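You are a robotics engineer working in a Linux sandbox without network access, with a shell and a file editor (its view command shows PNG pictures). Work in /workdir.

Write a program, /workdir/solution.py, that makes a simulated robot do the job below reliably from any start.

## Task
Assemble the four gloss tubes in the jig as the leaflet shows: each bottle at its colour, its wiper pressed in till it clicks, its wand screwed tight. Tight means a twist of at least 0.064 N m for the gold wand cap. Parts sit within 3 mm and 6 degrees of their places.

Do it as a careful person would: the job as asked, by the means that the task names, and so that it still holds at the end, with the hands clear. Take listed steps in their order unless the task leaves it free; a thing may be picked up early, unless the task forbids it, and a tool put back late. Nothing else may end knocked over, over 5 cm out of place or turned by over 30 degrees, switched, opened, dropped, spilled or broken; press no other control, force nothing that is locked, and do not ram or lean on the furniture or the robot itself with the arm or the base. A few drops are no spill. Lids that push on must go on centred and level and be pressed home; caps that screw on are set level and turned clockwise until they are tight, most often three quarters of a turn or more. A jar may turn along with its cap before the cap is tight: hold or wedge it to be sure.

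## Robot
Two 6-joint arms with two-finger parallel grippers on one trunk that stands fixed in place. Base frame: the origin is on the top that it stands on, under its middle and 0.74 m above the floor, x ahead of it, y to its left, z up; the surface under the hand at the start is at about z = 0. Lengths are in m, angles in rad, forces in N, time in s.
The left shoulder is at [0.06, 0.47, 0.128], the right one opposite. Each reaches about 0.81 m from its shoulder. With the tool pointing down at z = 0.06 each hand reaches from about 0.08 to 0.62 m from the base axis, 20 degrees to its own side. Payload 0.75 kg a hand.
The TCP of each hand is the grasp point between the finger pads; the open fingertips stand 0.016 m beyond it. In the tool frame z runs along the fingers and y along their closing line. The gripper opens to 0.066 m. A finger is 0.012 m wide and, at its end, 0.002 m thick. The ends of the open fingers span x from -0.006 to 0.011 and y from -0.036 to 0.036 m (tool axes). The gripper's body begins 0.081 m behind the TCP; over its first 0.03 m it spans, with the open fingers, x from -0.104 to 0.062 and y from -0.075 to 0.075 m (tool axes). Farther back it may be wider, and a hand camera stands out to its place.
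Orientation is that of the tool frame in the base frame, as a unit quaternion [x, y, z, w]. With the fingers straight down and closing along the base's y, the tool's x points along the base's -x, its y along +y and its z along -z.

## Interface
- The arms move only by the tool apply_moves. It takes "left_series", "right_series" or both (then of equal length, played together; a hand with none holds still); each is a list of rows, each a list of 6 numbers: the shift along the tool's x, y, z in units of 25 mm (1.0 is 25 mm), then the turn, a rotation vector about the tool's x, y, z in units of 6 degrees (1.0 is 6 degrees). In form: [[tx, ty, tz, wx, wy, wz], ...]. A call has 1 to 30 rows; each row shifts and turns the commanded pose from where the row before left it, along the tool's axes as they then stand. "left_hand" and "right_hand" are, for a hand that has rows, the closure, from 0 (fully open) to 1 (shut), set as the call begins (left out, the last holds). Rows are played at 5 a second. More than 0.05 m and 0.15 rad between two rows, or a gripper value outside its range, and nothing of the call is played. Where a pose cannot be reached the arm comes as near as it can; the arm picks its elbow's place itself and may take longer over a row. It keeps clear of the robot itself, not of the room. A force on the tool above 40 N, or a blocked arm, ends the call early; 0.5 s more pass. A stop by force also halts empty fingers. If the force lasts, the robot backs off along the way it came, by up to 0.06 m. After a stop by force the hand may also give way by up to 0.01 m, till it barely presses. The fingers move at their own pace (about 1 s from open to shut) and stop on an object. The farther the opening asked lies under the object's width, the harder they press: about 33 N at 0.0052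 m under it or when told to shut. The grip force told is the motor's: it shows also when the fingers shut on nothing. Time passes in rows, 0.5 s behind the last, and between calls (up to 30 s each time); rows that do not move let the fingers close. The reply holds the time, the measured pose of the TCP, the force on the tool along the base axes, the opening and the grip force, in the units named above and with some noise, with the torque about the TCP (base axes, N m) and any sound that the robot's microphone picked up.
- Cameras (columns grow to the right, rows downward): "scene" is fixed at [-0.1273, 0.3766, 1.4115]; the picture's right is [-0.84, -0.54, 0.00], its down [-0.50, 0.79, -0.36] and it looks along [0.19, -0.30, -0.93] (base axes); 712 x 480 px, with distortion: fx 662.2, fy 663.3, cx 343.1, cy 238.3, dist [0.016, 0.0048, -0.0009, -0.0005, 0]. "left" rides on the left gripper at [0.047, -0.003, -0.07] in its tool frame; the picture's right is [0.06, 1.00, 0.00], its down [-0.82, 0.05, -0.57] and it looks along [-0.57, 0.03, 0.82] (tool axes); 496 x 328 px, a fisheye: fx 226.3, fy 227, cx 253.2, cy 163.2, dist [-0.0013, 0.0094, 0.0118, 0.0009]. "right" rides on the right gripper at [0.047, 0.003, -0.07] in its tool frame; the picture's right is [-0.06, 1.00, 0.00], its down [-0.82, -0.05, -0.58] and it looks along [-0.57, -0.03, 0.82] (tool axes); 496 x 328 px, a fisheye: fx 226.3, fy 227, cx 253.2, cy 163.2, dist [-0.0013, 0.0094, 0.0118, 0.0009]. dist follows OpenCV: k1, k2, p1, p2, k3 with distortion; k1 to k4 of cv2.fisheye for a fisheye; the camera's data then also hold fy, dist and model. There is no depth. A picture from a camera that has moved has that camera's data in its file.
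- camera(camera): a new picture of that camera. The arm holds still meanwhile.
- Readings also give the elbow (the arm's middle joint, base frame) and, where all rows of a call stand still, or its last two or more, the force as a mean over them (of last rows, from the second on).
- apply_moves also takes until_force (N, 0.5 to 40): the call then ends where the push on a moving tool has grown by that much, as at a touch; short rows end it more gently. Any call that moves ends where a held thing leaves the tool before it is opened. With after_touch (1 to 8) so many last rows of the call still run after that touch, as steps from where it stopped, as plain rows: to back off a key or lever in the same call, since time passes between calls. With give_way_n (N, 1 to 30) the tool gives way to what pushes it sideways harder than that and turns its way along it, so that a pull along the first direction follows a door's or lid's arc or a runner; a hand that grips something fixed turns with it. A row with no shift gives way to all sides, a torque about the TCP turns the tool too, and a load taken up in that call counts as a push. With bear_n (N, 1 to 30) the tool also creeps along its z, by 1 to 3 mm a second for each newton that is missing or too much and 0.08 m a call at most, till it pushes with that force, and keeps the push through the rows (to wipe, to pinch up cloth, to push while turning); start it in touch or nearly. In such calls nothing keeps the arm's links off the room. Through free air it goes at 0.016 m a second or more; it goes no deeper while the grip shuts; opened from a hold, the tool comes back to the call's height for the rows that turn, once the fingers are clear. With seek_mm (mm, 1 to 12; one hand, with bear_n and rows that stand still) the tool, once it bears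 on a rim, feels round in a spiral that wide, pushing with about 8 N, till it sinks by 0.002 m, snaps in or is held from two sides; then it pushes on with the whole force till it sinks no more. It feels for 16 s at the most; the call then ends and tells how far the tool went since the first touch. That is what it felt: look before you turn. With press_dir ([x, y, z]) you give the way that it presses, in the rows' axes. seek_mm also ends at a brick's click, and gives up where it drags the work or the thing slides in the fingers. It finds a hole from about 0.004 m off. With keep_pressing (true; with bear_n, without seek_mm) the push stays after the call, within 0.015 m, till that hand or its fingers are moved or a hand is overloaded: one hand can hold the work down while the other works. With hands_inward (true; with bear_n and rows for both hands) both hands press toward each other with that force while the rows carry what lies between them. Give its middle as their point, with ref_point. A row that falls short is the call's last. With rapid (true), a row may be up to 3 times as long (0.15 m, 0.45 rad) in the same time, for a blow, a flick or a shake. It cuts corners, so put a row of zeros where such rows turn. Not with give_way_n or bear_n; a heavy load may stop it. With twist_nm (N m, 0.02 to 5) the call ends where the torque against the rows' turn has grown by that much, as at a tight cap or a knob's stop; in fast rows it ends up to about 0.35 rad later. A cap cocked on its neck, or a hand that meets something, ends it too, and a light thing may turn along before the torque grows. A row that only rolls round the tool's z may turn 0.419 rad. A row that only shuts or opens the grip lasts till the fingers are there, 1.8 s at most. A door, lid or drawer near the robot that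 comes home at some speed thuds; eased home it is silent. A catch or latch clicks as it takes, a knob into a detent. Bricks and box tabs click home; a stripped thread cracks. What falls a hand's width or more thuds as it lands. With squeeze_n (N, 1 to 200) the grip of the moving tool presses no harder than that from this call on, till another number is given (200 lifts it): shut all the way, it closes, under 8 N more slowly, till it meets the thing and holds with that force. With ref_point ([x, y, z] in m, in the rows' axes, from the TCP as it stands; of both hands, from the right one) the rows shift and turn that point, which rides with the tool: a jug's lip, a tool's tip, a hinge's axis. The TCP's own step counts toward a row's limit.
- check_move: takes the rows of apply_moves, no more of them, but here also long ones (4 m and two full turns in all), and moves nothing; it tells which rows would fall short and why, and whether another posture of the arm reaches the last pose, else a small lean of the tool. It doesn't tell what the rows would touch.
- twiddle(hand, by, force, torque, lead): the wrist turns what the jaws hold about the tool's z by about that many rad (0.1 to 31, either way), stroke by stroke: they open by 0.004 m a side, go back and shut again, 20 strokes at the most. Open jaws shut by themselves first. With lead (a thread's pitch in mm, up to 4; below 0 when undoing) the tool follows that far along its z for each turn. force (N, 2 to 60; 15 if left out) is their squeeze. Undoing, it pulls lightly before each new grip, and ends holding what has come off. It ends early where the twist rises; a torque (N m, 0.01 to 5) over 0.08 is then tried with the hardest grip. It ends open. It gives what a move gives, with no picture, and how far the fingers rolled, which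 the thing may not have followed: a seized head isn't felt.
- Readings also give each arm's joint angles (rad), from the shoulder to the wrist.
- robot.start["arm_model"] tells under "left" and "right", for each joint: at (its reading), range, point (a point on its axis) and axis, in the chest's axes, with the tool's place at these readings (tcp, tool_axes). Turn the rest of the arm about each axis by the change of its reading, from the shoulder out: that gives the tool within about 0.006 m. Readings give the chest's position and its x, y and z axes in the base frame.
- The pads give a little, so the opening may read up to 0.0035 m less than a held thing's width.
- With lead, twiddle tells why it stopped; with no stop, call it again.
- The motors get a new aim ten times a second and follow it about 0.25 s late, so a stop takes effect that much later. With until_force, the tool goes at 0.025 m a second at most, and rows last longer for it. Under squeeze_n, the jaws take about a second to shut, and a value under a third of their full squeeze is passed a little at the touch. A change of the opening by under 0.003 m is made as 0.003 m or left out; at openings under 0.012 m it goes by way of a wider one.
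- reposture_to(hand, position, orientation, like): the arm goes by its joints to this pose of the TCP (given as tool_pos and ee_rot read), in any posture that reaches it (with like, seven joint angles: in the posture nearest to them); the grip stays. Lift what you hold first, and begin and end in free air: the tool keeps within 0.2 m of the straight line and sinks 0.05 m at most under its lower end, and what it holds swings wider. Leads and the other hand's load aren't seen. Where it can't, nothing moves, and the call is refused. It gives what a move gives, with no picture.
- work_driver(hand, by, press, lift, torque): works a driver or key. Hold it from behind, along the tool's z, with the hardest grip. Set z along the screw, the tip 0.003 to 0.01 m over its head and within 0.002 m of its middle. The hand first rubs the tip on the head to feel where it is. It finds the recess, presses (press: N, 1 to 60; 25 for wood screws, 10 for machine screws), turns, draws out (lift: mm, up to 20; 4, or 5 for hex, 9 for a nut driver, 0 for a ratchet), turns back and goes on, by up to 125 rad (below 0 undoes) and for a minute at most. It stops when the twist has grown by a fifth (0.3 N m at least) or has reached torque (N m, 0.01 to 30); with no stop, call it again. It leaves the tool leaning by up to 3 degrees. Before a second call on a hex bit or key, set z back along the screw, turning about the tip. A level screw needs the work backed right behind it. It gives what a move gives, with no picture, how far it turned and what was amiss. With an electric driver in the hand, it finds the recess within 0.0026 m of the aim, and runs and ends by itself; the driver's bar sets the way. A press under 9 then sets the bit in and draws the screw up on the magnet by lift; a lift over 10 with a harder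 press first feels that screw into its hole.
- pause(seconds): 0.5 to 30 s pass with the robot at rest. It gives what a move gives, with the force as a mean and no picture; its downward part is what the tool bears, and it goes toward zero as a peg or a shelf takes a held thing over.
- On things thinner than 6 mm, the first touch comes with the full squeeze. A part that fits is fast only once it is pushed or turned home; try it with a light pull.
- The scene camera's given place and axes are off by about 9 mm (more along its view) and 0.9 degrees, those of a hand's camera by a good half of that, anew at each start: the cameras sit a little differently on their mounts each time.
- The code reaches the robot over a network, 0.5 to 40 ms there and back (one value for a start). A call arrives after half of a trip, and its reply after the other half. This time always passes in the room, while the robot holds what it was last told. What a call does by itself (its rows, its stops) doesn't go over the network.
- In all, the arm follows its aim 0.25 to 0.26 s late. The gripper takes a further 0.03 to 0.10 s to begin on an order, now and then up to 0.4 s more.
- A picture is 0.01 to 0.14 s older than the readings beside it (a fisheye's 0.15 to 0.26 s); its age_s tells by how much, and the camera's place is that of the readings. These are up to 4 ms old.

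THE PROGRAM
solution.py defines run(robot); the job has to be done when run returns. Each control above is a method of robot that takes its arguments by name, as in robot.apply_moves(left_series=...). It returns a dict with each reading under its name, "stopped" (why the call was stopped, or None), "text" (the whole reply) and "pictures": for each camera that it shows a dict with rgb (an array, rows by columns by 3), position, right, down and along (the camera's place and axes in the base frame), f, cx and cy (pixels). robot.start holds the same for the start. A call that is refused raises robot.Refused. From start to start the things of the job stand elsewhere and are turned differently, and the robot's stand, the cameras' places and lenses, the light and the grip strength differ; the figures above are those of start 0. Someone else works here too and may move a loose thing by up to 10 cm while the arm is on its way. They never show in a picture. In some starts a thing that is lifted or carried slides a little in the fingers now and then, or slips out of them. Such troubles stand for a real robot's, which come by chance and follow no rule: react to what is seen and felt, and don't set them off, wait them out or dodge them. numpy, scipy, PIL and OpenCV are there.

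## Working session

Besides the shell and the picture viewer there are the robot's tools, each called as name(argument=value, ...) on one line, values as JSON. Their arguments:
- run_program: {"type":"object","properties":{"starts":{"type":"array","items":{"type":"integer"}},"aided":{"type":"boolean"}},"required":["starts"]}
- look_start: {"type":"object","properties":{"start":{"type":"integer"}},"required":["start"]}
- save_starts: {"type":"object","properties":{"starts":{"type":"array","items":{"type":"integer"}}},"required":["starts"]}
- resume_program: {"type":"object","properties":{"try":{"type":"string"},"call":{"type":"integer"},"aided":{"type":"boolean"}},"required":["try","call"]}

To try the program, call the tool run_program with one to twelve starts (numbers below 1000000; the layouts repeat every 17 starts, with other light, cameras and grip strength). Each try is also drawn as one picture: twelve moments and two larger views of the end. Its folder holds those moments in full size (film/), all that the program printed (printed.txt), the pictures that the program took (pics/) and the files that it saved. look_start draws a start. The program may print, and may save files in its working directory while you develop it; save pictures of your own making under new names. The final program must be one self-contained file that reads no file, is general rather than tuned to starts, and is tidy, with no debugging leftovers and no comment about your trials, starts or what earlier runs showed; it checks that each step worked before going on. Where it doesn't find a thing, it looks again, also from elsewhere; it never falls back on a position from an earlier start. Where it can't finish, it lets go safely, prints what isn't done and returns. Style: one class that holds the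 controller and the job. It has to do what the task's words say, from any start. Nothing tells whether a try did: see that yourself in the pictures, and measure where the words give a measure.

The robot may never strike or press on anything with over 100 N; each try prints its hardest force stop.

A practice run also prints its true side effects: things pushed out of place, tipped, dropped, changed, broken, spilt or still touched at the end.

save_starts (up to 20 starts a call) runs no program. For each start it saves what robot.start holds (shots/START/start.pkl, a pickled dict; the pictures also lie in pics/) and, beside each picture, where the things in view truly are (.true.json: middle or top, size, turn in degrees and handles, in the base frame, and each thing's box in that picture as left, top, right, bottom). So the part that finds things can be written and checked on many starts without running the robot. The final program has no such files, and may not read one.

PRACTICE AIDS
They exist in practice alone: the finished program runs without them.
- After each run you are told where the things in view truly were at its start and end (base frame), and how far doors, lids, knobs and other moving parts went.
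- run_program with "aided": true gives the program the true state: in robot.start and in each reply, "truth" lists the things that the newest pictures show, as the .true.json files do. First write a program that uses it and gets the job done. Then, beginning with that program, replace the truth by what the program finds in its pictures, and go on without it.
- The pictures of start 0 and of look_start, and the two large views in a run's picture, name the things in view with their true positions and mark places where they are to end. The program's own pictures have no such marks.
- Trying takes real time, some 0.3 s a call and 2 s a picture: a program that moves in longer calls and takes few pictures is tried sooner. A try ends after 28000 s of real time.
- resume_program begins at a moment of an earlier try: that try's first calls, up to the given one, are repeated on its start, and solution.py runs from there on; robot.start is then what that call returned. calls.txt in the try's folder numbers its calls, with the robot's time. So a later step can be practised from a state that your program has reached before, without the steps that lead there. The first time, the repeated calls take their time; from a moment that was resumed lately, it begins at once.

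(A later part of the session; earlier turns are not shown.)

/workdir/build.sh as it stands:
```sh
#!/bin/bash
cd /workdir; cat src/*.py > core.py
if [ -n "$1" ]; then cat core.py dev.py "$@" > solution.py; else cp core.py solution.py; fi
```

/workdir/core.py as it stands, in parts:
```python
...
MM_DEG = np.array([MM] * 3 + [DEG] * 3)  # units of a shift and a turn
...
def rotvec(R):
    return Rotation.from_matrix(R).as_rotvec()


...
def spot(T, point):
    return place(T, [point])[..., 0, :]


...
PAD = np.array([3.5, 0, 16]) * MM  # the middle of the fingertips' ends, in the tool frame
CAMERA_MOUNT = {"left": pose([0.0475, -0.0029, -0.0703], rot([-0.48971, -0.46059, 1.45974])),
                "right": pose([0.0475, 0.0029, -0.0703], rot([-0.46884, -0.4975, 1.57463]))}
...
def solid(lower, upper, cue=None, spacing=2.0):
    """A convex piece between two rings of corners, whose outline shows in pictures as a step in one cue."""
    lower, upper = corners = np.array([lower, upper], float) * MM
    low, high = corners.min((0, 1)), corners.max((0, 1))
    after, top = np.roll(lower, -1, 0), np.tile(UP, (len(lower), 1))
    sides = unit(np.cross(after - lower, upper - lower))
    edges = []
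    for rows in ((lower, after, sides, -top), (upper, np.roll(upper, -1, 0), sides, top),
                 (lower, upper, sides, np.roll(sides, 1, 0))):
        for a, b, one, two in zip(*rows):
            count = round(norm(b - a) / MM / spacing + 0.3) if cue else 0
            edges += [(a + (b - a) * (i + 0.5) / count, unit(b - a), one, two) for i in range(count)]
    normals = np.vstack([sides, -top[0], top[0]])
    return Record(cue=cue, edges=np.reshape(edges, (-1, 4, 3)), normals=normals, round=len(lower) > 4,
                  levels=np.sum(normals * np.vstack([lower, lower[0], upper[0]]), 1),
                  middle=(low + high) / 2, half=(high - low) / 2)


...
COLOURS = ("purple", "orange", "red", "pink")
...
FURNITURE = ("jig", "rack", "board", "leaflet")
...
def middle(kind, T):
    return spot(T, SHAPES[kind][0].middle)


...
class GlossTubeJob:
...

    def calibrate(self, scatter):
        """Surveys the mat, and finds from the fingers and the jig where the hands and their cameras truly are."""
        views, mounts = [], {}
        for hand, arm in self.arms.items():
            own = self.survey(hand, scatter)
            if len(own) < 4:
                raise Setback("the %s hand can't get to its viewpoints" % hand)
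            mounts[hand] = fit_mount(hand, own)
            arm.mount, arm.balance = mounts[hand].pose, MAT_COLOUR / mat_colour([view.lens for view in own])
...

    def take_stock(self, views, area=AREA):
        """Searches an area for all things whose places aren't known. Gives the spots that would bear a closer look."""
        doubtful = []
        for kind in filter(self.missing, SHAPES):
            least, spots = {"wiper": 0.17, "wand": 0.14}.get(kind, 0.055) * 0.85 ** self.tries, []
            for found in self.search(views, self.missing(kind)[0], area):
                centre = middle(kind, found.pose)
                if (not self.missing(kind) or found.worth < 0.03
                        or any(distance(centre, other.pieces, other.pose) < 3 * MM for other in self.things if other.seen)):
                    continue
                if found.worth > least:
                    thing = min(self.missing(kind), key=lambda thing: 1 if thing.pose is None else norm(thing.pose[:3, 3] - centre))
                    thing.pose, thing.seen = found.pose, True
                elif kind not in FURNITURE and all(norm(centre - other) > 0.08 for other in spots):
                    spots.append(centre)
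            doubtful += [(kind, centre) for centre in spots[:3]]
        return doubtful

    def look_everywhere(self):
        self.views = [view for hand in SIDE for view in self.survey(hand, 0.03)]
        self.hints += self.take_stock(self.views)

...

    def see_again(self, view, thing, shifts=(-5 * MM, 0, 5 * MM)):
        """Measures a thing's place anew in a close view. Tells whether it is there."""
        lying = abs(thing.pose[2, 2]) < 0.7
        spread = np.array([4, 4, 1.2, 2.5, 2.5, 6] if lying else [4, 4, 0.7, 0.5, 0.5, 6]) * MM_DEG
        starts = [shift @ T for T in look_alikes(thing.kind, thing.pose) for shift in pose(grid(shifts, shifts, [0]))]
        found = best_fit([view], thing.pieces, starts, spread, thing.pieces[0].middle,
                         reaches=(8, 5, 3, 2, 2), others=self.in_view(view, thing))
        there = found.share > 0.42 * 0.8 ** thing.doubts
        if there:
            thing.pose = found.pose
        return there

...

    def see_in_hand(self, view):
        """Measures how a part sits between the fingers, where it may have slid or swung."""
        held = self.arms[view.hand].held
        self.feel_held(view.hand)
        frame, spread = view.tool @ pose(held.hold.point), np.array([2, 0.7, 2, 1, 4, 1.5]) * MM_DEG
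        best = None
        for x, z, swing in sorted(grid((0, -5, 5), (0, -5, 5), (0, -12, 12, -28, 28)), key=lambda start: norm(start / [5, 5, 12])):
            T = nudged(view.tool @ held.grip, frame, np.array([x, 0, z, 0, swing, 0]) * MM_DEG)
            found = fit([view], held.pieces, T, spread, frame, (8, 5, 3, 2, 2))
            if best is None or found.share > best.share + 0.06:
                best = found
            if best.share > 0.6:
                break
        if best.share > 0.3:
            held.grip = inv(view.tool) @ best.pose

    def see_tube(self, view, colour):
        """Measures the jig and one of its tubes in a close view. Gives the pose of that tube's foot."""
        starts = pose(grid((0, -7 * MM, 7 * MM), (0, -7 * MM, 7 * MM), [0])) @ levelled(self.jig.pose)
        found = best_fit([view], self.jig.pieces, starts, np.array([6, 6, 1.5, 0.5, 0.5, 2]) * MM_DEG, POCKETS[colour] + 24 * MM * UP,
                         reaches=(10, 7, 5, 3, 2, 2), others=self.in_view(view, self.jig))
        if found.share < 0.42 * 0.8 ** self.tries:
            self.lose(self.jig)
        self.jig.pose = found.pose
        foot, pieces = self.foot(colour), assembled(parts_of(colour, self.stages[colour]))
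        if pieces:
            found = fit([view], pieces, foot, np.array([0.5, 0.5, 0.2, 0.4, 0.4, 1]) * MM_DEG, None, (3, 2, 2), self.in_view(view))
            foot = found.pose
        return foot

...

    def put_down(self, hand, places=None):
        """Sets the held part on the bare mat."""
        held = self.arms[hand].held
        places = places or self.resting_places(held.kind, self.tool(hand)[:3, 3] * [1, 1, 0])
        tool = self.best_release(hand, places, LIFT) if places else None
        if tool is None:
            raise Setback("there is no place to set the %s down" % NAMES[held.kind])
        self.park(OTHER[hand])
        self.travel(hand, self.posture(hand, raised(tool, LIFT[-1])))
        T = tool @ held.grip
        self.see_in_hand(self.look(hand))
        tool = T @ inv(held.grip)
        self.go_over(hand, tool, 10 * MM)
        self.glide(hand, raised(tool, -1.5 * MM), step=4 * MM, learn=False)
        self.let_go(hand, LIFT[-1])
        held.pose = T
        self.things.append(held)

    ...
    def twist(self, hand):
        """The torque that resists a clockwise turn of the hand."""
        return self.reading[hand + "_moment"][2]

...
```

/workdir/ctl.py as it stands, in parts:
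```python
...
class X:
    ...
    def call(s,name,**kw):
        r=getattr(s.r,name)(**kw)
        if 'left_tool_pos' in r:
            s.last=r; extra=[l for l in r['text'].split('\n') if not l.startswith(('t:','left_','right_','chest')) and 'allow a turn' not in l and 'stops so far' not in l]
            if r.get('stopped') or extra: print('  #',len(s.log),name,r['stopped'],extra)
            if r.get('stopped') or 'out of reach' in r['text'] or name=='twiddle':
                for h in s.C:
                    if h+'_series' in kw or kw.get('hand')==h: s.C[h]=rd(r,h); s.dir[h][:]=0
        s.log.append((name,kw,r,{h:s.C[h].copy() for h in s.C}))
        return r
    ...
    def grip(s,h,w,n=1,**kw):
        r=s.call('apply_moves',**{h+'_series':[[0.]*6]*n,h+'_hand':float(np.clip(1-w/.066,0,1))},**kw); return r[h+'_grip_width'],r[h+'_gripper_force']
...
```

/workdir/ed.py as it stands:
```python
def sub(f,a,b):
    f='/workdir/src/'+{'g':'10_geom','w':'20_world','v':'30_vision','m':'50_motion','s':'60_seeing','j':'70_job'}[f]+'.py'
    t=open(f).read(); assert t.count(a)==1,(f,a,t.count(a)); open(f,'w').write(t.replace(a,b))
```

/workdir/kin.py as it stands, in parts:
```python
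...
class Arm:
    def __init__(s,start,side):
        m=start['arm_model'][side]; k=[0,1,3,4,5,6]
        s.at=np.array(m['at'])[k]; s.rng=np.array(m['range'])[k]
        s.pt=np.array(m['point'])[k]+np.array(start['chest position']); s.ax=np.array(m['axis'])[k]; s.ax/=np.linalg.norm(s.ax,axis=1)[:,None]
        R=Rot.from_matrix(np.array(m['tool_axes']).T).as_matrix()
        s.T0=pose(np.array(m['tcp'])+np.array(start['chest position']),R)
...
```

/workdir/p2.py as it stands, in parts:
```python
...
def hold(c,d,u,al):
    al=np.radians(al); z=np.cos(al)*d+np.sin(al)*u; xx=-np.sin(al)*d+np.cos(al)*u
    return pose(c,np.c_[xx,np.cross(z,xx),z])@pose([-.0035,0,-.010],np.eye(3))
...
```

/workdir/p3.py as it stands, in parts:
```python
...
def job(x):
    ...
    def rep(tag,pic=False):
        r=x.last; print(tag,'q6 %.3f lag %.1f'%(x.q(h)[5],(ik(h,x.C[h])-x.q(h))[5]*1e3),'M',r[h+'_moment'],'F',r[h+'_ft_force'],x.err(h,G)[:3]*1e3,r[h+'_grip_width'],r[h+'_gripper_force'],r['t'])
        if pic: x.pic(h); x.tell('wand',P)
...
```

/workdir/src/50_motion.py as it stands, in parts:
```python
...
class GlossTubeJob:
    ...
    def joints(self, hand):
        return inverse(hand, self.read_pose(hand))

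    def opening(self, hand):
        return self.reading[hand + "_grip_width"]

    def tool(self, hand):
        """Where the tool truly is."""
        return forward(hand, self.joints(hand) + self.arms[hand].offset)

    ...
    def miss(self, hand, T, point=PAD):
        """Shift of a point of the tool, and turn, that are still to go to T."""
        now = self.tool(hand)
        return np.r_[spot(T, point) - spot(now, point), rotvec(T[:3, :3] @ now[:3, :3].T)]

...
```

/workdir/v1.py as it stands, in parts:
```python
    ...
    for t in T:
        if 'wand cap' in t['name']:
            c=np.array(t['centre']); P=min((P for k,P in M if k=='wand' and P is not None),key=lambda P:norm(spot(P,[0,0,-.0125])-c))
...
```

```bash
cd /workdir; cp dev.py dev_old.py; cat > dev.py <<'E'


# ---- development harness (not part of the final program)
import pickle, time, traceback, copy, functools
class Recorder:
    def __init__(s,robot):
        s._r=robot; s.start=robot.start; s.Refused=robot.Refused; s.log=[('start',{},s.slim(robot.start),None)]; s.truth=robot.start.get('truth'); s.job=None
        s.snaps=[]; s.t=0; s.depth=0; s.fits=[]; s.t0=time.process_time()
    def slim(s,r):
        r=dict(r); r['pictures']={k:{a:b for a,b in p.items() if a!='rgb'} for k,p in (r.get('pictures') or {}).items()}; return r
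    def __getattr__(s,name):
        def call(**kw):
            try: r=getattr(s._r,name)(**kw)
            except s.Refused as e: s.note('# REFUSED',name,str(e)[:200]); raise
            if r.get('truth'): s.truth=r['truth']
            s.log.append((name,kw,s.slim(r),None)); s.t=r.get('t',s.t)
            for p in (r.get('pictures') or {}).values(): p['call']=len(s.log)-1
            if name!='camera':
                extra=[l for l in r['text'].split('\n') if not l.startswith(('t:','left_','right_','chest','stops so')) and 'allow a turn' not in l]
                if r.get('stopped') or extra: s.note('#',r['stopped'],extra)
            return r
        return call
    def note(s,*a):
        with open('dev.txt','a') as f: print('%4d %4.0f %4.0f'%(len(s.log)-1,s.t,time.process_time()-s.t0),'  '*s.depth,*a,file=f)
def small_view(v): return Record(hand=v.hand,joints=v.joints,opening=v.opening,lens={a:b for a,b in v.lens.items() if a!='rgb'})
def state_of(job):
    def thing(t): return {k:v for k,v in vars(t).items() if k!='pieces'}
    return copy.deepcopy(dict(arms={h:{**vars(a),'held':thing(a.held) if a.held else None} for h,a in job.arms.items()},things=[thing(t) for t in job.things],
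        stages=job.stages,unseen=bool(job.unseen),views=[small_view(v) for v in job.views],tries=job.tries,hints=job.hints,clicks=job.clicks,
        reading={k:v for k,v in job.reading.items() if k not in('pictures','truth','arm_model')}))
CENTRE={'wiper':.00625,'wand':-.0125,'jig':.017,'rack':.034,'board':.008,'leaflet':.133}
def versus(rec,kind,T):
    "estimate minus truth, mm"
    c=spot(T,[0,0,CENTRE.get(kind,.0365)]); key={'wand':'wand cap','wiper':'wiper','rack':'rack','jig':'jig','board':'board','leaflet':'leaflet'}.get(kind,kind+' gloss')
    L=[t for t in rec.truth or [] if key in t['name']]
    if not L: return 'at %s'%(c*1e3)
    t=min(L,key=lambda t:norm(t['centre']-c)); s='err %s tilt %.0f/%.0f'%((c-t['centre'])*1e3,np.degrees(np.arccos(np.clip(T[2,2],-1,1))),t['tilt'])
    if kind in COLOURS or kind in FURNITURE: s+=' yaw %.1f'%((np.degrees(np.arctan2(T[1,0],T[0,0]))-t['yaw']+45)%90-45)
    return s
def instrument(job,rec):
    g=globals(); plain=g['fit']
    def fit_(*a,**k): r=plain(*a,**k); rec.fits.append(r); return r
    g['fit']=fit_
    def show(a):
        if isinstance(a,str): return a
        if isinstance(a,Record) and hasattr(a,'kind'): return '%s@%s'%(a.kind,None if a.pose is None else np.round(middle(a.kind,a.pose)*1e3))
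        if isinstance(a,Record) and hasattr(a,'hold'):
            return '%s a%.0f h%.0f o%.0f lean%.0f side%.0f c%.1f'%(a.hand,np.degrees(np.arccos(-a.hold.tool[2,2])),spot(a.hold.tool,a.hold.point)[2]*1e3,a.hold.opening*1e3,np.degrees(np.arccos(-a.tool[2,2])),np.degrees(np.arcsin(a.tool[2,1])),a.cost)
        return ''
    def wrap(name,after=None,enter=False,snap=False):
        f=getattr(job,name,None)
        if f is None: return
        def w(*a,**k):
            if enter: rec.note(name,*filter(None,map(show,a)))
            if snap:
                rec.snaps.append((len(rec.log)-1,name,state_of(job),[small_view(x) if hasattr(x,'lens') else ('thing',[t is x for t in job.things].index(True)) if any(t is x for t in job.things) else x if isinstance(x,(str,int,float,tuple,np.ndarray)) else None for x in a]))
            n=len(rec.fits); rec.depth+=enter
            try: r=f(*a,**k)
            except Setback as e:
                if enter or after: rec.note('!!',name,e,'shares',np.round([100*x.share for x in rec.fits[n:]][-9:]) if after else '')
                raise
            finally: rec.depth-=enter
            if after:
                F=rec.fits[n:]; b=max(F,key=lambda x:x.share) if F else None
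                rec.note(name,after(r,*a),'sh %.2f/%d last %.2f/%d n%d'%(b.share,b.shown,F[-1].share,F[-1].shown,len(F)) if F else '')
            if not rec.depth or name in('take_stock',): del rec.fits[:]
            return r
        setattr(job,name,w)
    for n in ('advance',): wrap(n,enter=True,snap=True)
    for n in ('prepare','take','put_down','fetch','press','screw','recover','look_everywhere'): wrap(n,enter=True)
    H=lambda v:job.arms[v.hand].held
    wrap('calibrate',lambda r,*a:' '.join('%s off %s mount %s'%(h,x.offset*1e3,(x.mount[:3,3]-CAMERA_MOUNT[h][:3,3])*1e3) for h,x in job.arms.items())+' jig '+versus(rec,'jig',job.jig.pose))
    wrap('take_stock',lambda r,*a:'missing %s hints %s'%([t.kind for t in job.things if not t.seen],[(k,c*1e3) for k,c in r]),snap=True)
    wrap('see_again',lambda r,v,t,*a:'%s %s %s'%(t.kind,r,versus(rec,t.kind,t.pose)),snap=True)
    def in_hand(r,v):
        h=H(v); d=h.grip@h.hold.tool; return '%s slid %s %s | %s w%.1f'%(h.kind,(spot(d,h.hold.point)-h.hold.point)*1e3,np.degrees(rotvec(d[:3,:3])),versus(rec,h.kind,v.tool@h.grip),v.opening*1e3)
    wrap('see_in_hand',in_hand,snap=True)
    wrap('see_tube',lambda r,v,c:'%s %s'%(c,versus(rec,c,r) if job.stages[c] else versus(rec,'jig',job.jig.pose)),snap=True)
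    wrap('seated',lambda r,v,c,f,s:'%s %s %s'%(c,s,r),snap=True)
    wrap('settle',lambda r,h,T,p=PAD,*a:'%s'%(job.miss(h,T,p)/MM_DEG))
    wrap('fingers',lambda r,h,o:'%.0f -> %.1f'%(o*1e3,job.opening(h)*1e3))
    wrap('roll',lambda r,h,a,*x:'%.2f %s q6 %.2f twist %.2f'%(a,r,job.joints(h)[5],job.twist(h)))
    glide=job.glide
    def glide_(h,T,*a,**k):
        r=glide(h,T,*a,**k)
        if k.get('learn') is False: rec.note('push',r,job.miss(h,T)[:3]*1e3,'F',np.array(job.reading[h+'_ft_force']))
        return r
    job.glide=glide_
def run(robot):
    np.set_printoptions(precision=1,suppress=True,linewidth=250)
    rec=Recorder(robot); job=GlossTubeJob(rec); rec.job=job; instrument(job,rec)
    try: main(job,rec)
    except Exception: rec.note(traceback.format_exc()); raise
    finally:
        rec.snaps.append((len(rec.log)-1,'end',state_of(job),[])); rec.note('end')
        pickle.dump(rec.log,open('log.pkl','wb')); pickle.dump(rec.snaps,open('snaps.pkl','wb'))
E
cat > j0.py <<'E'
def main(job,rec): job.run()
E
./build.sh j0.py; python3 -c "import solution"
```

```text
(no output)
```

run_program(starts=[0,3,5], aided=true)

```text
start 0: the program ran to its end; ended at 1144 s after 906 calls; force stops 0; side effects: none; picture: runs/012_start0/film.png
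truly, at the start (base frame, m): capping jig middle [0.318, 0.023, 0.017], turned -90.0 degrees; pink gloss bottle middle [0.382, 0.236, 0.043], turned -86.0 degrees; red gloss bottle middle [0.236, 0.378, 0.037], turned -124.0 degrees; orange gloss bottle middle [0.121, 0.184, 0.037], turned -49.0 degrees; purple gloss bottle middle [0.378, 0.3, 0.043], turned -86.0 degrees; neck wiper middle [0.232, -0.13, 0.006], turned -175.0 degrees; gold wand cap middle [0.453, 0.038, 0.011], turned -47.0 degrees; neck wiper middle [0.213, -0.211, 0.006], turned 19.0 degrees; gold wand cap middle [0.254, -0.407, 0.011], turned -107.0 degrees; neck wiper middle [0.13, -0.359, 0.006], turned 173.0 degrees; gold wand cap middle [0.438, -0.17, 0.011], turned -150.0 degrees; neck wiper middle [0.254, -0.297, 0.006], turned -138.0 degrees; gold wand cap middle [0.448, -0.388, 0.011], turned -139.0 degrees; wand rack middle [0.338, -0.248, 0.034], turned -90.0 degrees; gloss tube leaflet middle [0.584, 0.02, 0.133], turned -87.0 degrees; black air hose middle [0.493, -0.345, 0.004]
truly, at the end (base frame, m): capping jig middle [0.318, 0.023, 0.017], turned -90.0 degrees; pink gloss bottle middle [0.326, 0.11, 0.047], turned -91.0 degrees; red gloss bottle middle [0.326, 0.052, 0.047], turned 179.0 degrees; orange gloss bottle middle [0.326, -0.006, 0.047], turned -1.0 degrees; purple gloss bottle middle [0.326, -0.064, 0.047], turned -91.0 degrees; gold wand cap middle [0.326, -0.064, 0.061], turned 173.0 degrees; gold wand cap middle [0.326, -0.006, 0.061], turned 179.0 degrees; gold wand cap middle [0.326, 0.11, 0.061], turned 170.0 degrees; gold wand cap middle [0.326, 0.052, 0.061], turned 162.0 degrees; wand rack middle [0.338, -0.248, 0.034], turned -90.0 degrees; bottle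 board middle [0.346, 0.267, 0.008], turned -86.0 degrees; black hose plug middle [0.471, -0.457, 0.007], turned 0.0 degrees; black air hose middle [0.493, -0.345, 0.004]; blue air hose middle [0.493, 0.39, 0.004]; blue hose plug middle [0.471, 0.502, 0.007], turned 180.0 degrees; black hose plug middle [0.515, -0.457, 0.007], turned 0.0 degrees
Setback: the purple bottle doesn't go in
Setback: the purple bottle doesn't go in
Setback: the purple bottle doesn't go in
Setback: the orange bottle doesn't go in
Setback: the wiper doesn't go in
Setback: the wiper has slid in the fingers
The purple tube is finished.
The orange tube is finished.
The red tube is finished.
The pink tube is finished.

start 3: the program ran to its end; ended at 1203 s after 1012 calls; force stops 0; side effects: none; picture: runs/012_start3/film.png
truly, at the start (base frame, m): capping jig middle [0.268, 0.073, 0.017], turned -90.0 degrees; pink gloss bottle middle [0.383, 0.367, 0.037], turned -17.0 degrees; red gloss bottle middle [0.248, 0.468, 0.037], turned -122.0 degrees; orange gloss bottle middle [0.256, 0.291, 0.043], turned -85.0 degrees; purple gloss bottle middle [0.314, 0.36, 0.043], turned -85.0 degrees; neck wiper middle [0.164, -0.044, 0.006], turned -7.0 degrees; gold wand cap middle [0.404, 0.089, 0.012], turned 136.0 degrees; neck wiper middle [0.146, -0.172, 0.006], turned 100.0 degrees; gold wand cap middle [0.363, -0.292, 0.012], turned 128.0 degrees; neck wiper middle [0.152, -0.281, 0.006], turned -119.0 degrees; gold wand cap middle [0.366, -0.36, 0.011], turned 35.0 degrees; neck wiper middle [0.253, -0.276, 0.014], turned -90.0 degrees; gold wand cap middle [0.349, -0.131, 0.056], turned -136.0 degrees; wand rack middle [0.288, -0.198, 0.034], turned -90.0 degrees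; gloss tube leaflet middle [0.534, 0.049, 0.133], turned -102.0 degrees; black air hose middle [0.443, -0.295, 0.004]
truly, at the end (base frame, m): capping jig middle [0.291, 0.101, 0.017], turned -79.0 degrees; pink gloss bottle middle [0.281, 0.188, 0.047], turned -80.0 degrees; red gloss bottle middle [0.293, 0.131, 0.047], turned -170.0 degrees; orange gloss bottle middle [0.304, 0.074, 0.047], turned -79.0 degrees; purple gloss bottle middle [0.316, 0.017, 0.047], turned -79.0 degrees; gold wand cap middle [0.293, 0.131, 0.061], turned 81.0 degrees; gold wand cap middle [0.281, 0.188, 0.061], turned 154.0 degrees; gold wand cap middle [0.304, 0.074, 0.061], turned 112.0 degrees; gold wand cap middle [0.316, 0.017, 0.061], turned -82.0 degrees; bottle board middle [0.283, 0.327, 0.008], turned -86.0 degrees; wand rack middle [0.287, -0.199, 0.034], turned -90.0 degrees; black hose plug middle [0.421, -0.407, 0.007], turned 0.0 degrees; black air hose middle [0.443, -0.295, 0.004]; black hose plug middle [0.465, -0.407, 0.007], turned 0.0 degrees; blue air hose middle [0.443, 0.44, 0.004]; black hose plug middle [0.506, -0.407, 0.007], turned 0.0 degrees
Setback: the orange bottle is not where it was
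Setback: the wand has slid in the fingers
Setback: the purple tube's cap didn't come tight
Setback: the red tube's cap didn't come tight
The purple tube is finished.
The orange tube is finished.
The red tube is finished.
The pink tube is finished.

start 5: the program ran to its end; ended at 1972 s after 1609 calls; force stops 14, the hardest at 68 N; side effects: none; picture: runs/012_start5/film.png
truly, at the start (base frame, m): capping jig middle [0.218, 0.023, 0.017], turned -90.0 degrees; pink gloss bottle middle [0.331, 0.189, 0.037], turned -1.0 degrees; red gloss bottle middle [0.192, 0.301, 0.043], turned -83.0 degrees; orange gloss bottle middle [0.199, 0.238, 0.043], turned -83.0 degrees; purple gloss bottle middle [0.255, 0.309, 0.043], turned -83.0 degrees; neck wiper middle [0.133, -0.107, 0.006], turned 71.0 degrees; gold wand cap middle [0.372, -0.242, 0.011], turned 112.0 degrees; neck wiper middle [0.105, -0.231, 0.006], turned -34.0 degrees; gold wand cap middle [0.294, 0.096, 0.011], turned -30.0 degrees; neck wiper middle [0.108, -0.276, 0.006], turned -105.0 degrees; gold wand cap middle [0.1, -0.198, 0.011], turned 46.0 degrees; neck wiper middle [0.165, -0.301, 0.014], turned -167.0 degrees; gold wand cap middle [0.368, -0.093, 0.011], turned 30.0 degrees; gloss tube leaflet middle [0.482, 0.017, 0.133], turned -85.0 degrees; wand rack middle [0.214, -0.248, 0.034], turned -91.0 degrees; black air hose middle [0.393, -0.345, 0.004]
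truly, at the end (base frame, m): capping jig middle [0.267, 0.022, 0.017], turned -23.0 degrees; pink gloss bottle middle [0.19, 0.065, 0.047], turned 67.0 degrees; red gloss bottle middle [0.243, 0.041, 0.047], turned -23.0 degrees; orange gloss bottle middle [0.297, 0.018, 0.047], turned -23.0 degrees; purple gloss bottle middle [0.35, -0.005, 0.047], turned 157.0 degrees; gold wand cap middle [0.243, 0.041, 0.061], turned -19.0 degrees; gold wand cap middle [0.19, 0.065, 0.061], turned -128.0 degrees; gold wand cap middle [0.297, 0.018, 0.061], turned -131.0 degrees; gold wand cap middle [0.35, -0.005, 0.061], turned 117.0 degrees; wand rack middle [0.214, -0.248, 0.034], turned -91.0 degrees; bottle board middle [0.225, 0.277, 0.008], turned -83.0 degrees; black air hose middle [0.393, -0.345, 0.004]; black hose plug middle [0.371, -0.457, 0.007], turned 0.0 degrees; blue air hose middle [0.393, 0.391, 0.004]; black hose plug middle [0.415, -0.457, 0.007], turned 0.0 degrees; blue hose plug middle [0.371, 0.502, 0.007], turned 180.0 degrees
Setback: the purple bottle is not where it was
Setback: the red bottle is not where it was
Setback: the red bottle is not where it was
Setback: the wiper is not where it was
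Setback: the wiper is not where it was
Setback: the red tube's cap didn't come tight
Setback: the jig is not where it was
Setback: the red tube's cap didn't come tight
Setback: the jig is not where it was
Setback: the red tube's cap didn't come tight
Setback: the wand is not where it was
Setback: no wand is in sight
Setback: no wand is in sight
Setback: no wand is in sight
Setback: no wand is in sight
Setback: no wand is in sight
Setback: no wand is in sight
Setback: the wand is not where it was
The purple tube is finished.
The orange tube is finished.
The red tube is not finished: it has no wand.
The pink tube is finished.
```

```bash
cd /workdir; wc -l runs/012_start*/dev.txt; head -150 runs/012_start0/dev.txt | cut -c1-220
```

```text
   592 runs/012_start0/dev.txt
   814 runs/012_start3/dev.txt
  1032 runs/012_start5/dev.txt
  2438 total
   0    0    0  prepare
  94  131   29    calibrate left off [  7.6   1.6  -3.4  -9.2 -26.3 -65.1] mount [-5.6 -1.3  6.7] right off [-21.1  -4.    8.7  42.2 -15.4  69.7] mount [-0.6  0.1 -2.8] jig err [ 3.8 -0.5  0. ] tilt 0/0 yaw -0.3 sh 0.97/
  94  131   70    take_stock missing [] hints [] sh 0.90/663 last 0.65/552 n410
  94  131   70  advance purple
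  94  131   70    fetch purple
  94  131   70      take purple@[383. 299.  31.] left a15 h55 o44 lean15 side0 c0.9
  97  167   71        see_again purple True err [ 4.1 -0.3 -6.4] tilt 0/0 yaw -0.0 sh 0.50/116 last 0.13/116 n9
  98  168   71        fingers 34 -> 34.0 
  99  170   71        settle [-0.3  0.9 -1.3  0.5 -0.   0.2] 
 101  171   71        see_again purple True err [ 5.3 -0.2 -6.2] tilt 0/0 yaw 1.4 sh 0.49/116 last 0.49/116 n9
 103  173   71        settle [ 0.2  0.4  1.   0.1 -0.1 -0.1] 
 104  174   71        push True [ 0.9  2.7 -0.2] F [ 1.4 -1.3  3. ]
 106  175   71        settle [ 2.   0.1  1.9 -0.  -0.5 -0. ] 
 107  176   71        fingers 0 -> 23.2 
 111  182   71    see_in_hand purple slid [ 1.7  0.3 -4.5] [ 0.3 -3.8  0.5] | err [ 3.9  1.  -1.2] tilt 4/1 yaw -0.2 w23.0 sh 0.70/112 last 0.70/112 n1
 111  182   71    see_tube purple err [ 4.2 -0.4  0.1] tilt 0/0 yaw -0.3 sh 0.93/136 last 0.93/135 n9
 114  185   71    settle [ 0.6  0.1 -0.8  0.   0.2  0.1] 
 116  186   71    see_in_hand purple slid [ 2.3  0.3 -6.2] [ 0.1 -3.8  0.6] | err [2.9 1.7 0.6] tilt 0/4 yaw -0.5 w23.0 sh 0.75/110 last 0.75/110 n1
 116  186   72    see_tube purple err [ 3.9 -0.4 -0.1] tilt 0/0 yaw -0.2 sh 0.92/119 last 0.92/119 n9
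 117  187   72    settle [-0.3 -0.4  0.7 -0.   0.3 -0.1] 
 118  188   72    push True [ -1.4   2.3 -10.8] F [ 1.7 -2.1 16.8]
 118  188   72    !! advance the purple bottle doesn't go in shares 
 118  188   72  recover
 119  190   72  advance purple
 122  192   72    see_in_hand purple slid [ 2.6  0.1 -6.1] [ 0.1 -3.7  0.7] | err [4.1 1.1 0.3] tilt 0/3 yaw -0.5 w23.0 sh 0.79/111 last 0.79/111 n1
 122  192   72    see_tube purple err [ 4.1 -0.4 -0.3] tilt 0/0 yaw -0.3 sh 0.93/134 last 0.93/134 n9
 127  197   72    settle [-0.2  0.5 -1.9 -0.2 -0.2  0.2] 
 129  198   72    see_in_hand purple slid [ 2.6  0.1 -6.2] [ 0.2 -3.7  0.7] | err [4.  0.8 0.1] tilt 0/3 yaw -0.5 w23.0 sh 0.77/111 last 0.77/111 n1
 129  198   72    see_tube purple err [ 4.1 -0.1  0. ] tilt 0/0 yaw -0.3 sh 0.92/119 last 0.92/119 n9
 134  202   72    settle [ 0.3  0.5 -0.8  0.1  0.1  0.1] 
 135  203   72    push True [ -1.    3.1 -10.8] F [ 2.5 -2.3 16.8]
 135  203   72    !! advance the purple bottle doesn't go in shares 
 135  203   72  recover
 136  205   72  advance purple
 139  207   72    see_in_hand purple slid [ 2.6  0.  -6.1] [ 0.3 -3.7  0.9] | err [3.9 1.1 0.5] tilt 0/3 yaw -0.1 w23.0 sh 0.78/111 last 0.78/111 n1
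 139  207   72    see_tube purple err [ 4.1 -0.4 -0.1] tilt 0/0 yaw -0.3 sh 0.94/136 last 0.94/136 n9
 140  208   72    settle [-0.4  0.1  0.9  0.   0.1 -0.2] 
 142  210   73    see_in_hand purple slid [ 2.5  0.  -6.1] [ 0.4 -3.7  0.9] | err [3.7 0.7 0.6] tilt 0/3 yaw -0.9 w23.0 sh 0.76/111 last 0.76/111 n1
 142  210   73    see_tube purple err [ 3.7 -0.3  0.2] tilt 0/0 yaw -0.2 sh 0.92/115 last 0.92/115 n9
 143  211   73    settle [-0.2  0.3  0.3  0.1 -0.  -0.1] 
 144  212   73    push True [ -1.    1.9 -10.5] F [ 4.5 -2.4 16.8]
 144  212   73    !! advance the purple bottle doesn't go in shares 
 144  212   73  recover
 145  214   73  advance orange
 145  214   73    put_down left
 148  216   73      see_in_hand purple slid [ 2.5  0.  -6.1] [ 0.4 -3.7  0.6] | err [4.3 0.1 0.3] tilt 0/3 yaw -0.1 w23.0 sh 0.78/111 last 0.78/111 n1
 150  219   73      settle [ 0.2 -0.3  0.7  0.2 -0.  -0. ] 
 151  220   73      push True [-0.4 -0.  -3.2] F [0.1 0.  6.1]
 152  221   73      fingers 34 -> 34.0 
 153  223   73    fetch orange
 153  223   73      take orange@[126. 184.  31.] left a15 h55 o44 lean15 side0 c0.4
 156  226   73        see_again orange True err [ 5.2  0.6 -0.7] tilt 0/0 yaw -0.9 sh 0.67/134 last 0.65/134 n9
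 157  228   74        settle [-0.4 -0.5 -1.5  0.   0.6 -0.1] 
 159  229   74        see_again orange True err [ 5.4  0.6 -0.8] tilt 0/0 yaw -0.1 sh 0.67/134 last 0.66/134 n9
 160  230   74        settle [ 0.7  0.1 -0.6  0.3  0.5  0.4] 
 161  231   74        push True [ 0.4 -0.  -0.5] F [ 0.2 -1.3  3.1]
 161  231   74        settle [ 0.4 -0.  -0.5  0.2  0.4  0.4] 
 162  232   74        fingers 0 -> 23.0 
 166  237   74    see_in_hand orange slid [-0.7  0.3 -0. ] [-0.3  0.4  0.1] | err [ 3.5 -0.1 -1.5] tilt 1/0 yaw -0.0 w23.0 sh 0.58/111 last 0.21/109 n45
 166  237   74    see_tube orange err [ 4.1 -1.   0.1] tilt 0/0 yaw -0.4 sh 0.92/118 last 0.92/118 n9
 169  240   74    settle [0.3 0.3 0.1 0.1 0.1 0.3] 
 171  242   75    see_in_hand orange slid [-0.8  0.3  0.1] [-0.3  0.3  0.1] | err [ 3.4 -0.  -1.4] tilt 0/1 yaw -0.4 w23.0 sh 0.64/111 last 0.64/111 n1
 171  242   75    see_tube orange err [ 3.8 -0.6 -0. ] tilt 0/0 yaw -0.2 sh 0.93/113 last 0.93/113 n9
 176  246   75    settle [-1.1  0.1 -1.5  0.2  0.5  0.2] 
 177  247   75    push True [-0.4  1.5 -7.1] F [ 1.2  0.8 16.6]
 178  248   75    push True [ -0.2   6.8 -23.1] F [-0.3 -0.6 22.6]
 178  248   75    !! advance the orange bottle doesn't go in shares 
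 178  248   75  recover
 179  250   75  advance orange
 182  253   75    see_in_hand orange slid [-6.7  0.   4.3] [ -0.4 -23.   -0.2] | err [ 4.4 10.  -6.5] tilt 24/7 yaw -0.3 w23.0 sh 0.49/115 last 0.29/108 n45
 182  253   75    see_tube orange err [ 3.8 -0.5 -0. ] tilt 0/0 yaw -0.3 sh 0.92/120 last 0.92/120 n9
 186  258   76    settle [ 0.5 -0.   0.7  0.  -0.3 -0.4] 
 188  259   76    see_in_hand orange slid [-3.2  0.   8.2] [-0.3 -4.6  0.2] | err [  4.2  -5.2 -10.2] tilt 19/17 yaw -0.3 w23.0 sh 0.61/118 last 0.61/118 n11
 188  259   76    see_tube orange err [ 3.8 -0.5 -0.2] tilt 0/0 yaw -0.2 sh 0.92/108 last 0.90/107 n9
 189  261   76    settle [-0.1  0.5 -1.2  0.4 -0.  -0.2] 
 191  262   76    see_in_hand orange slid [-3.   0.   7.6] [-0.3 -4.4  0. ] | err [  4.   -1.8 -10.2] tilt 0/2 yaw 0.2 w23.0 sh 0.59/119 last 0.11/117 n45
 191  262   77    see_tube orange err [ 3.6 -0.8  0.2] tilt 0/0 yaw -0.3 sh 0.93/116 last 0.92/116 n9
 193  264   77    settle [-0.4  0.5 -0.4 -0.2  0.2  0.3] 
 194  265   77    push True [ 1.   1.  -0.5] F [ 2.2 -1.7  2.6]
 195  266   77    push True [ 0.   1.6 -0.7] F [ 2.4 -1.8  3.1]
 196  267   77    fingers 44 -> 44.2 
 199  270   77    see_tube orange err [ 3.5 -0.9 -0.6] tilt 0/0 yaw -0.3 sh 0.81/284 last 0.57/110 n10
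 199  270   77    seated orange 1 True sh 0.56/110 last 0.56/110 n1
 199  270   77  advance red
 199  270   77    fetch red
 199  270   77      take red@[241. 377.  31.] left a0 h55 o44 lean0 side0 c0.4
 202  274   77        see_again red True err [ 5.7 -0.6 -0.8] tilt 0/0 yaw -0.8 sh 0.70/134 last 0.70/134 n9
 203  276   77        settle [ 0.1  0.3 -0.3  0.4 -0.1  0.1] 
 205  277   78        see_again red True err [ 5.8  0.1 -1.1] tilt 0/0 yaw -0.9 sh 0.75/131 last 0.75/131 n9
 207  279   78        settle [ 0.   0.1  0.9  0.2  0.1 -0.2] 
 208  280   78        push True [ 0.1  1.3 -0.9] F [0.7 0.4 2.6]
 209  281   78        settle [ 0.1  0.7  1.2 -0.1 -0.   0. ] 
 210  282   78        fingers 0 -> 23.2 
 214  287   78    see_in_hand red slid [-0.8  0.1 -1.4] [ 0.4  0.6 -0.2] | err [ 5.2 -0.7 -0.4] tilt 1/0 yaw -0.8 w23.2 sh 0.77/104 last 0.77/104 n1
 214  287   78    see_tube red err [ 3.6 -0.3  0.1] tilt 0/0 yaw -0.3 sh 0.88/262 last 0.87/262 n9
 215  289   78    settle [-0.7  0.   0.5 -0.2  0.5  0.1] 
 217  290   78    see_in_hand red slid [-0.9  0.1 -1.3] [ 0.6  0.8 -0.4] | err [ 5.2 -0.3 -1.1] tilt 0/1 yaw -0.3 w23.0 sh 0.80/105 last 0.80/105 n1
 217  290   78    see_tube red err [ 3.8 -0.6 -0.1] tilt 0/0 yaw -0.4 sh 0.87/248 last 0.87/248 n9
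 221  293   78    settle [-0.1 -0.  -0.8 -0.2  0.6 -0.1] 
 222  294   78    push True [-0.1  0.3 -0.3] F [ 3.  -1.6  3.3]
 223  296   78    push True [-0.5  0.4 -2.2] F [ 1.6 -2.7 10.6]
 224  296   78    fingers 44 -> 44.2 
 227  299   79    see_tube red err [ 3.9 -0.7 -0.3] tilt 0/0 yaw -0.3 sh 0.80/368 last 0.61/108 n10
 227  299   79    seated red 1 True sh 0.60/108 last 0.60/108 n1
 227  299   79  advance pink
 227  299   79    fetch pink
 227  299   79      take pink@[387. 235.  37.] left a0 h55 o34 lean0 side0 c0.1
 230  302   79        see_again pink True err [ 5.2 -1.1 -0.7] tilt 0/0 yaw -2.7 sh 0.71/120 last 0.65/120 n9
 231  304   79        settle [ 0.2 -0.8  0.5  0.  -0.1 -0.1] 
 233  305   80        see_again pink True err [ 5.4 -1.  -0.9] tilt 1/0 yaw -2.3 sh 0.67/117 last 0.67/117 n9
 234  306   80        settle [-0.6 -0.6  0.1  0.   0.  -0.1] 
 235  307   80        push True [-0.6 -0.8  0.7] F [ 1.1 -0.8  2.1]
 235  307   80        settle [-0.6 -0.8  0.7  0.  -0.  -0.2] 
 236  308   80        fingers 0 -> 23.2 
 240  312   80    see_in_hand pink slid [-0.3  0.  -1.2] [ 0.1  0.7 -0.6] | err [ 4.9 -0.  -0.9] tilt 0/0 yaw -0.3 w23.2 sh 0.80/104 last 0.80/104 n1
 240  312   80    see_tube pink err [ 3.6 -0.5  0.1] tilt 0/0 yaw -0.3 sh 0.84/361 last 0.84/361 n9
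 244  316   80    settle [ 0.5  0.7  0.8 -0.2  0.4  0.1] 
 246  317   80    see_in_hand pink slid [-0.2  0.1 -1.3] [ 0.2  0.6 -0.8] | err [ 5.3 -0.3 -0.8] tilt 1/1 yaw -0.2 w23.2 sh 0.80/104 last 0.80/104 n1
 246  317   80    see_tube pink err [ 4.1 -0.8  0.2] tilt 0/0 yaw -0.2 sh 0.84/312 last 0.46/310 n9
 250  321   80    settle [ 0.  -0.1  0.   0.2  0.1 -0. ] 
 251  322   80    push True [-0.  -0.6  0.9] F [ 0.1 -0.1  1.9]
 252  323   80    push True [-0.4  0.2 -2.1] F [ 1.9 -0.1 11.5]
 253  324   80    fingers 34 -> 34.3 
 256  326   81    see_tube pink err [ 4.4 -1.1 -0.4] tilt 0/0 yaw -0.3 sh 0.80/446 last 0.65/108 n10
 256  326   81    seated pink 1 True sh 0.65/73 last 0.65/73 n1
 256  326   81  advance purple
 256  326   81    fetch purple
 256  326   81      take purple@[420. 100.  31.] left a30 h55 o44 lean30 side0 c1.0
 259  332   82        see_again purple True err [ 4.1 -1.6 -0.5] tilt 0/0 yaw 0.1 sh 0.68/80 last 0.28/80 n9
 263  336   82        settle [ 0.1  0.7  0.  -0.  -0.1 -0. ] 
 265  337   82        see_again purple True err [ 4.2 -1.6 -0.5] tilt 0/0 yaw 0.2 sh 0.60/80 last 0.60/80 n9
 266  338   82        settle [ 0.4  0.5  0.2  0.1  0.  -0. ] 
 267  339   82        push True [ 1.1  0.8 -0.1] F [ 1.4 -1.2  2.3]
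 269  340   82        settle [-0.8 -0.4  1.8 -0.4  0.3 -0.4] 
 270  341   82        fingers 0 -> 23.2 
 274  346   82    see_in_hand purple slid [ 0.1  0.  -0.2] [-0.2  0.   0. ] | err [ 4.  -0.3 -0. ] tilt 1/0 yaw -0.1 w23.2 sh 0.56/71 last 0.26/115 n45
 274  346   83    see_tube purple err [ 3.8 -0.5 -0.1] tilt 0/0 yaw -0.4 sh 0.67/337 last 0.67/337 n9
 279  352   83    settle [ 0.1 -0.5 -0.7  0.1  0.5 -0.2] 
 281  353   83    see_in_hand purple slid [ 0.3 -0.  -0.5] [-0.3 -0.1 -0.1] | err [3.8 0.1 0.6] tilt 0/1 yaw -0.2 w23.2 sh 0.61/71 last 0.26/115 n45
 281  353   84    see_tube purple err [ 3.9 -0.4 -0.1] tilt 0/0 yaw -0.3 sh 0.68/234 last 0.68/233 n9
 282  354   84    settle [-0.   0.2 -0.   0.1  0.   0.1] 
 283  356   84    push True [-1.2 -0.4  0.3] F [ 1.8 -3.2  2.8]
 284  357   84    push True [-0.9  0.1 -3.4] F [ 0.   2.6 10.8]
 285  358   84    fingers 44 -> 44.2 
 288  360   84    see_tube purple err [ 3.6 -0.4 -0.6] tilt 0/0 yaw -0.3 sh 0.73/414 last 0.65/80 n10
 288  360   84    seated purple 1 True sh 0.65/80 last 0.65/80 n1
 288  360   84  advance purple
 288  360   84    fetch wiper
 288  360   86      take wiper@[ 235. -130.    6.] right a0 h12 o32 lean0 side0 c0.5
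 292  370   86        see_again wiper True err [2.4 1.1 0.2] tilt 0/0 sh 0.92/57 last 0.92/57 n9
```

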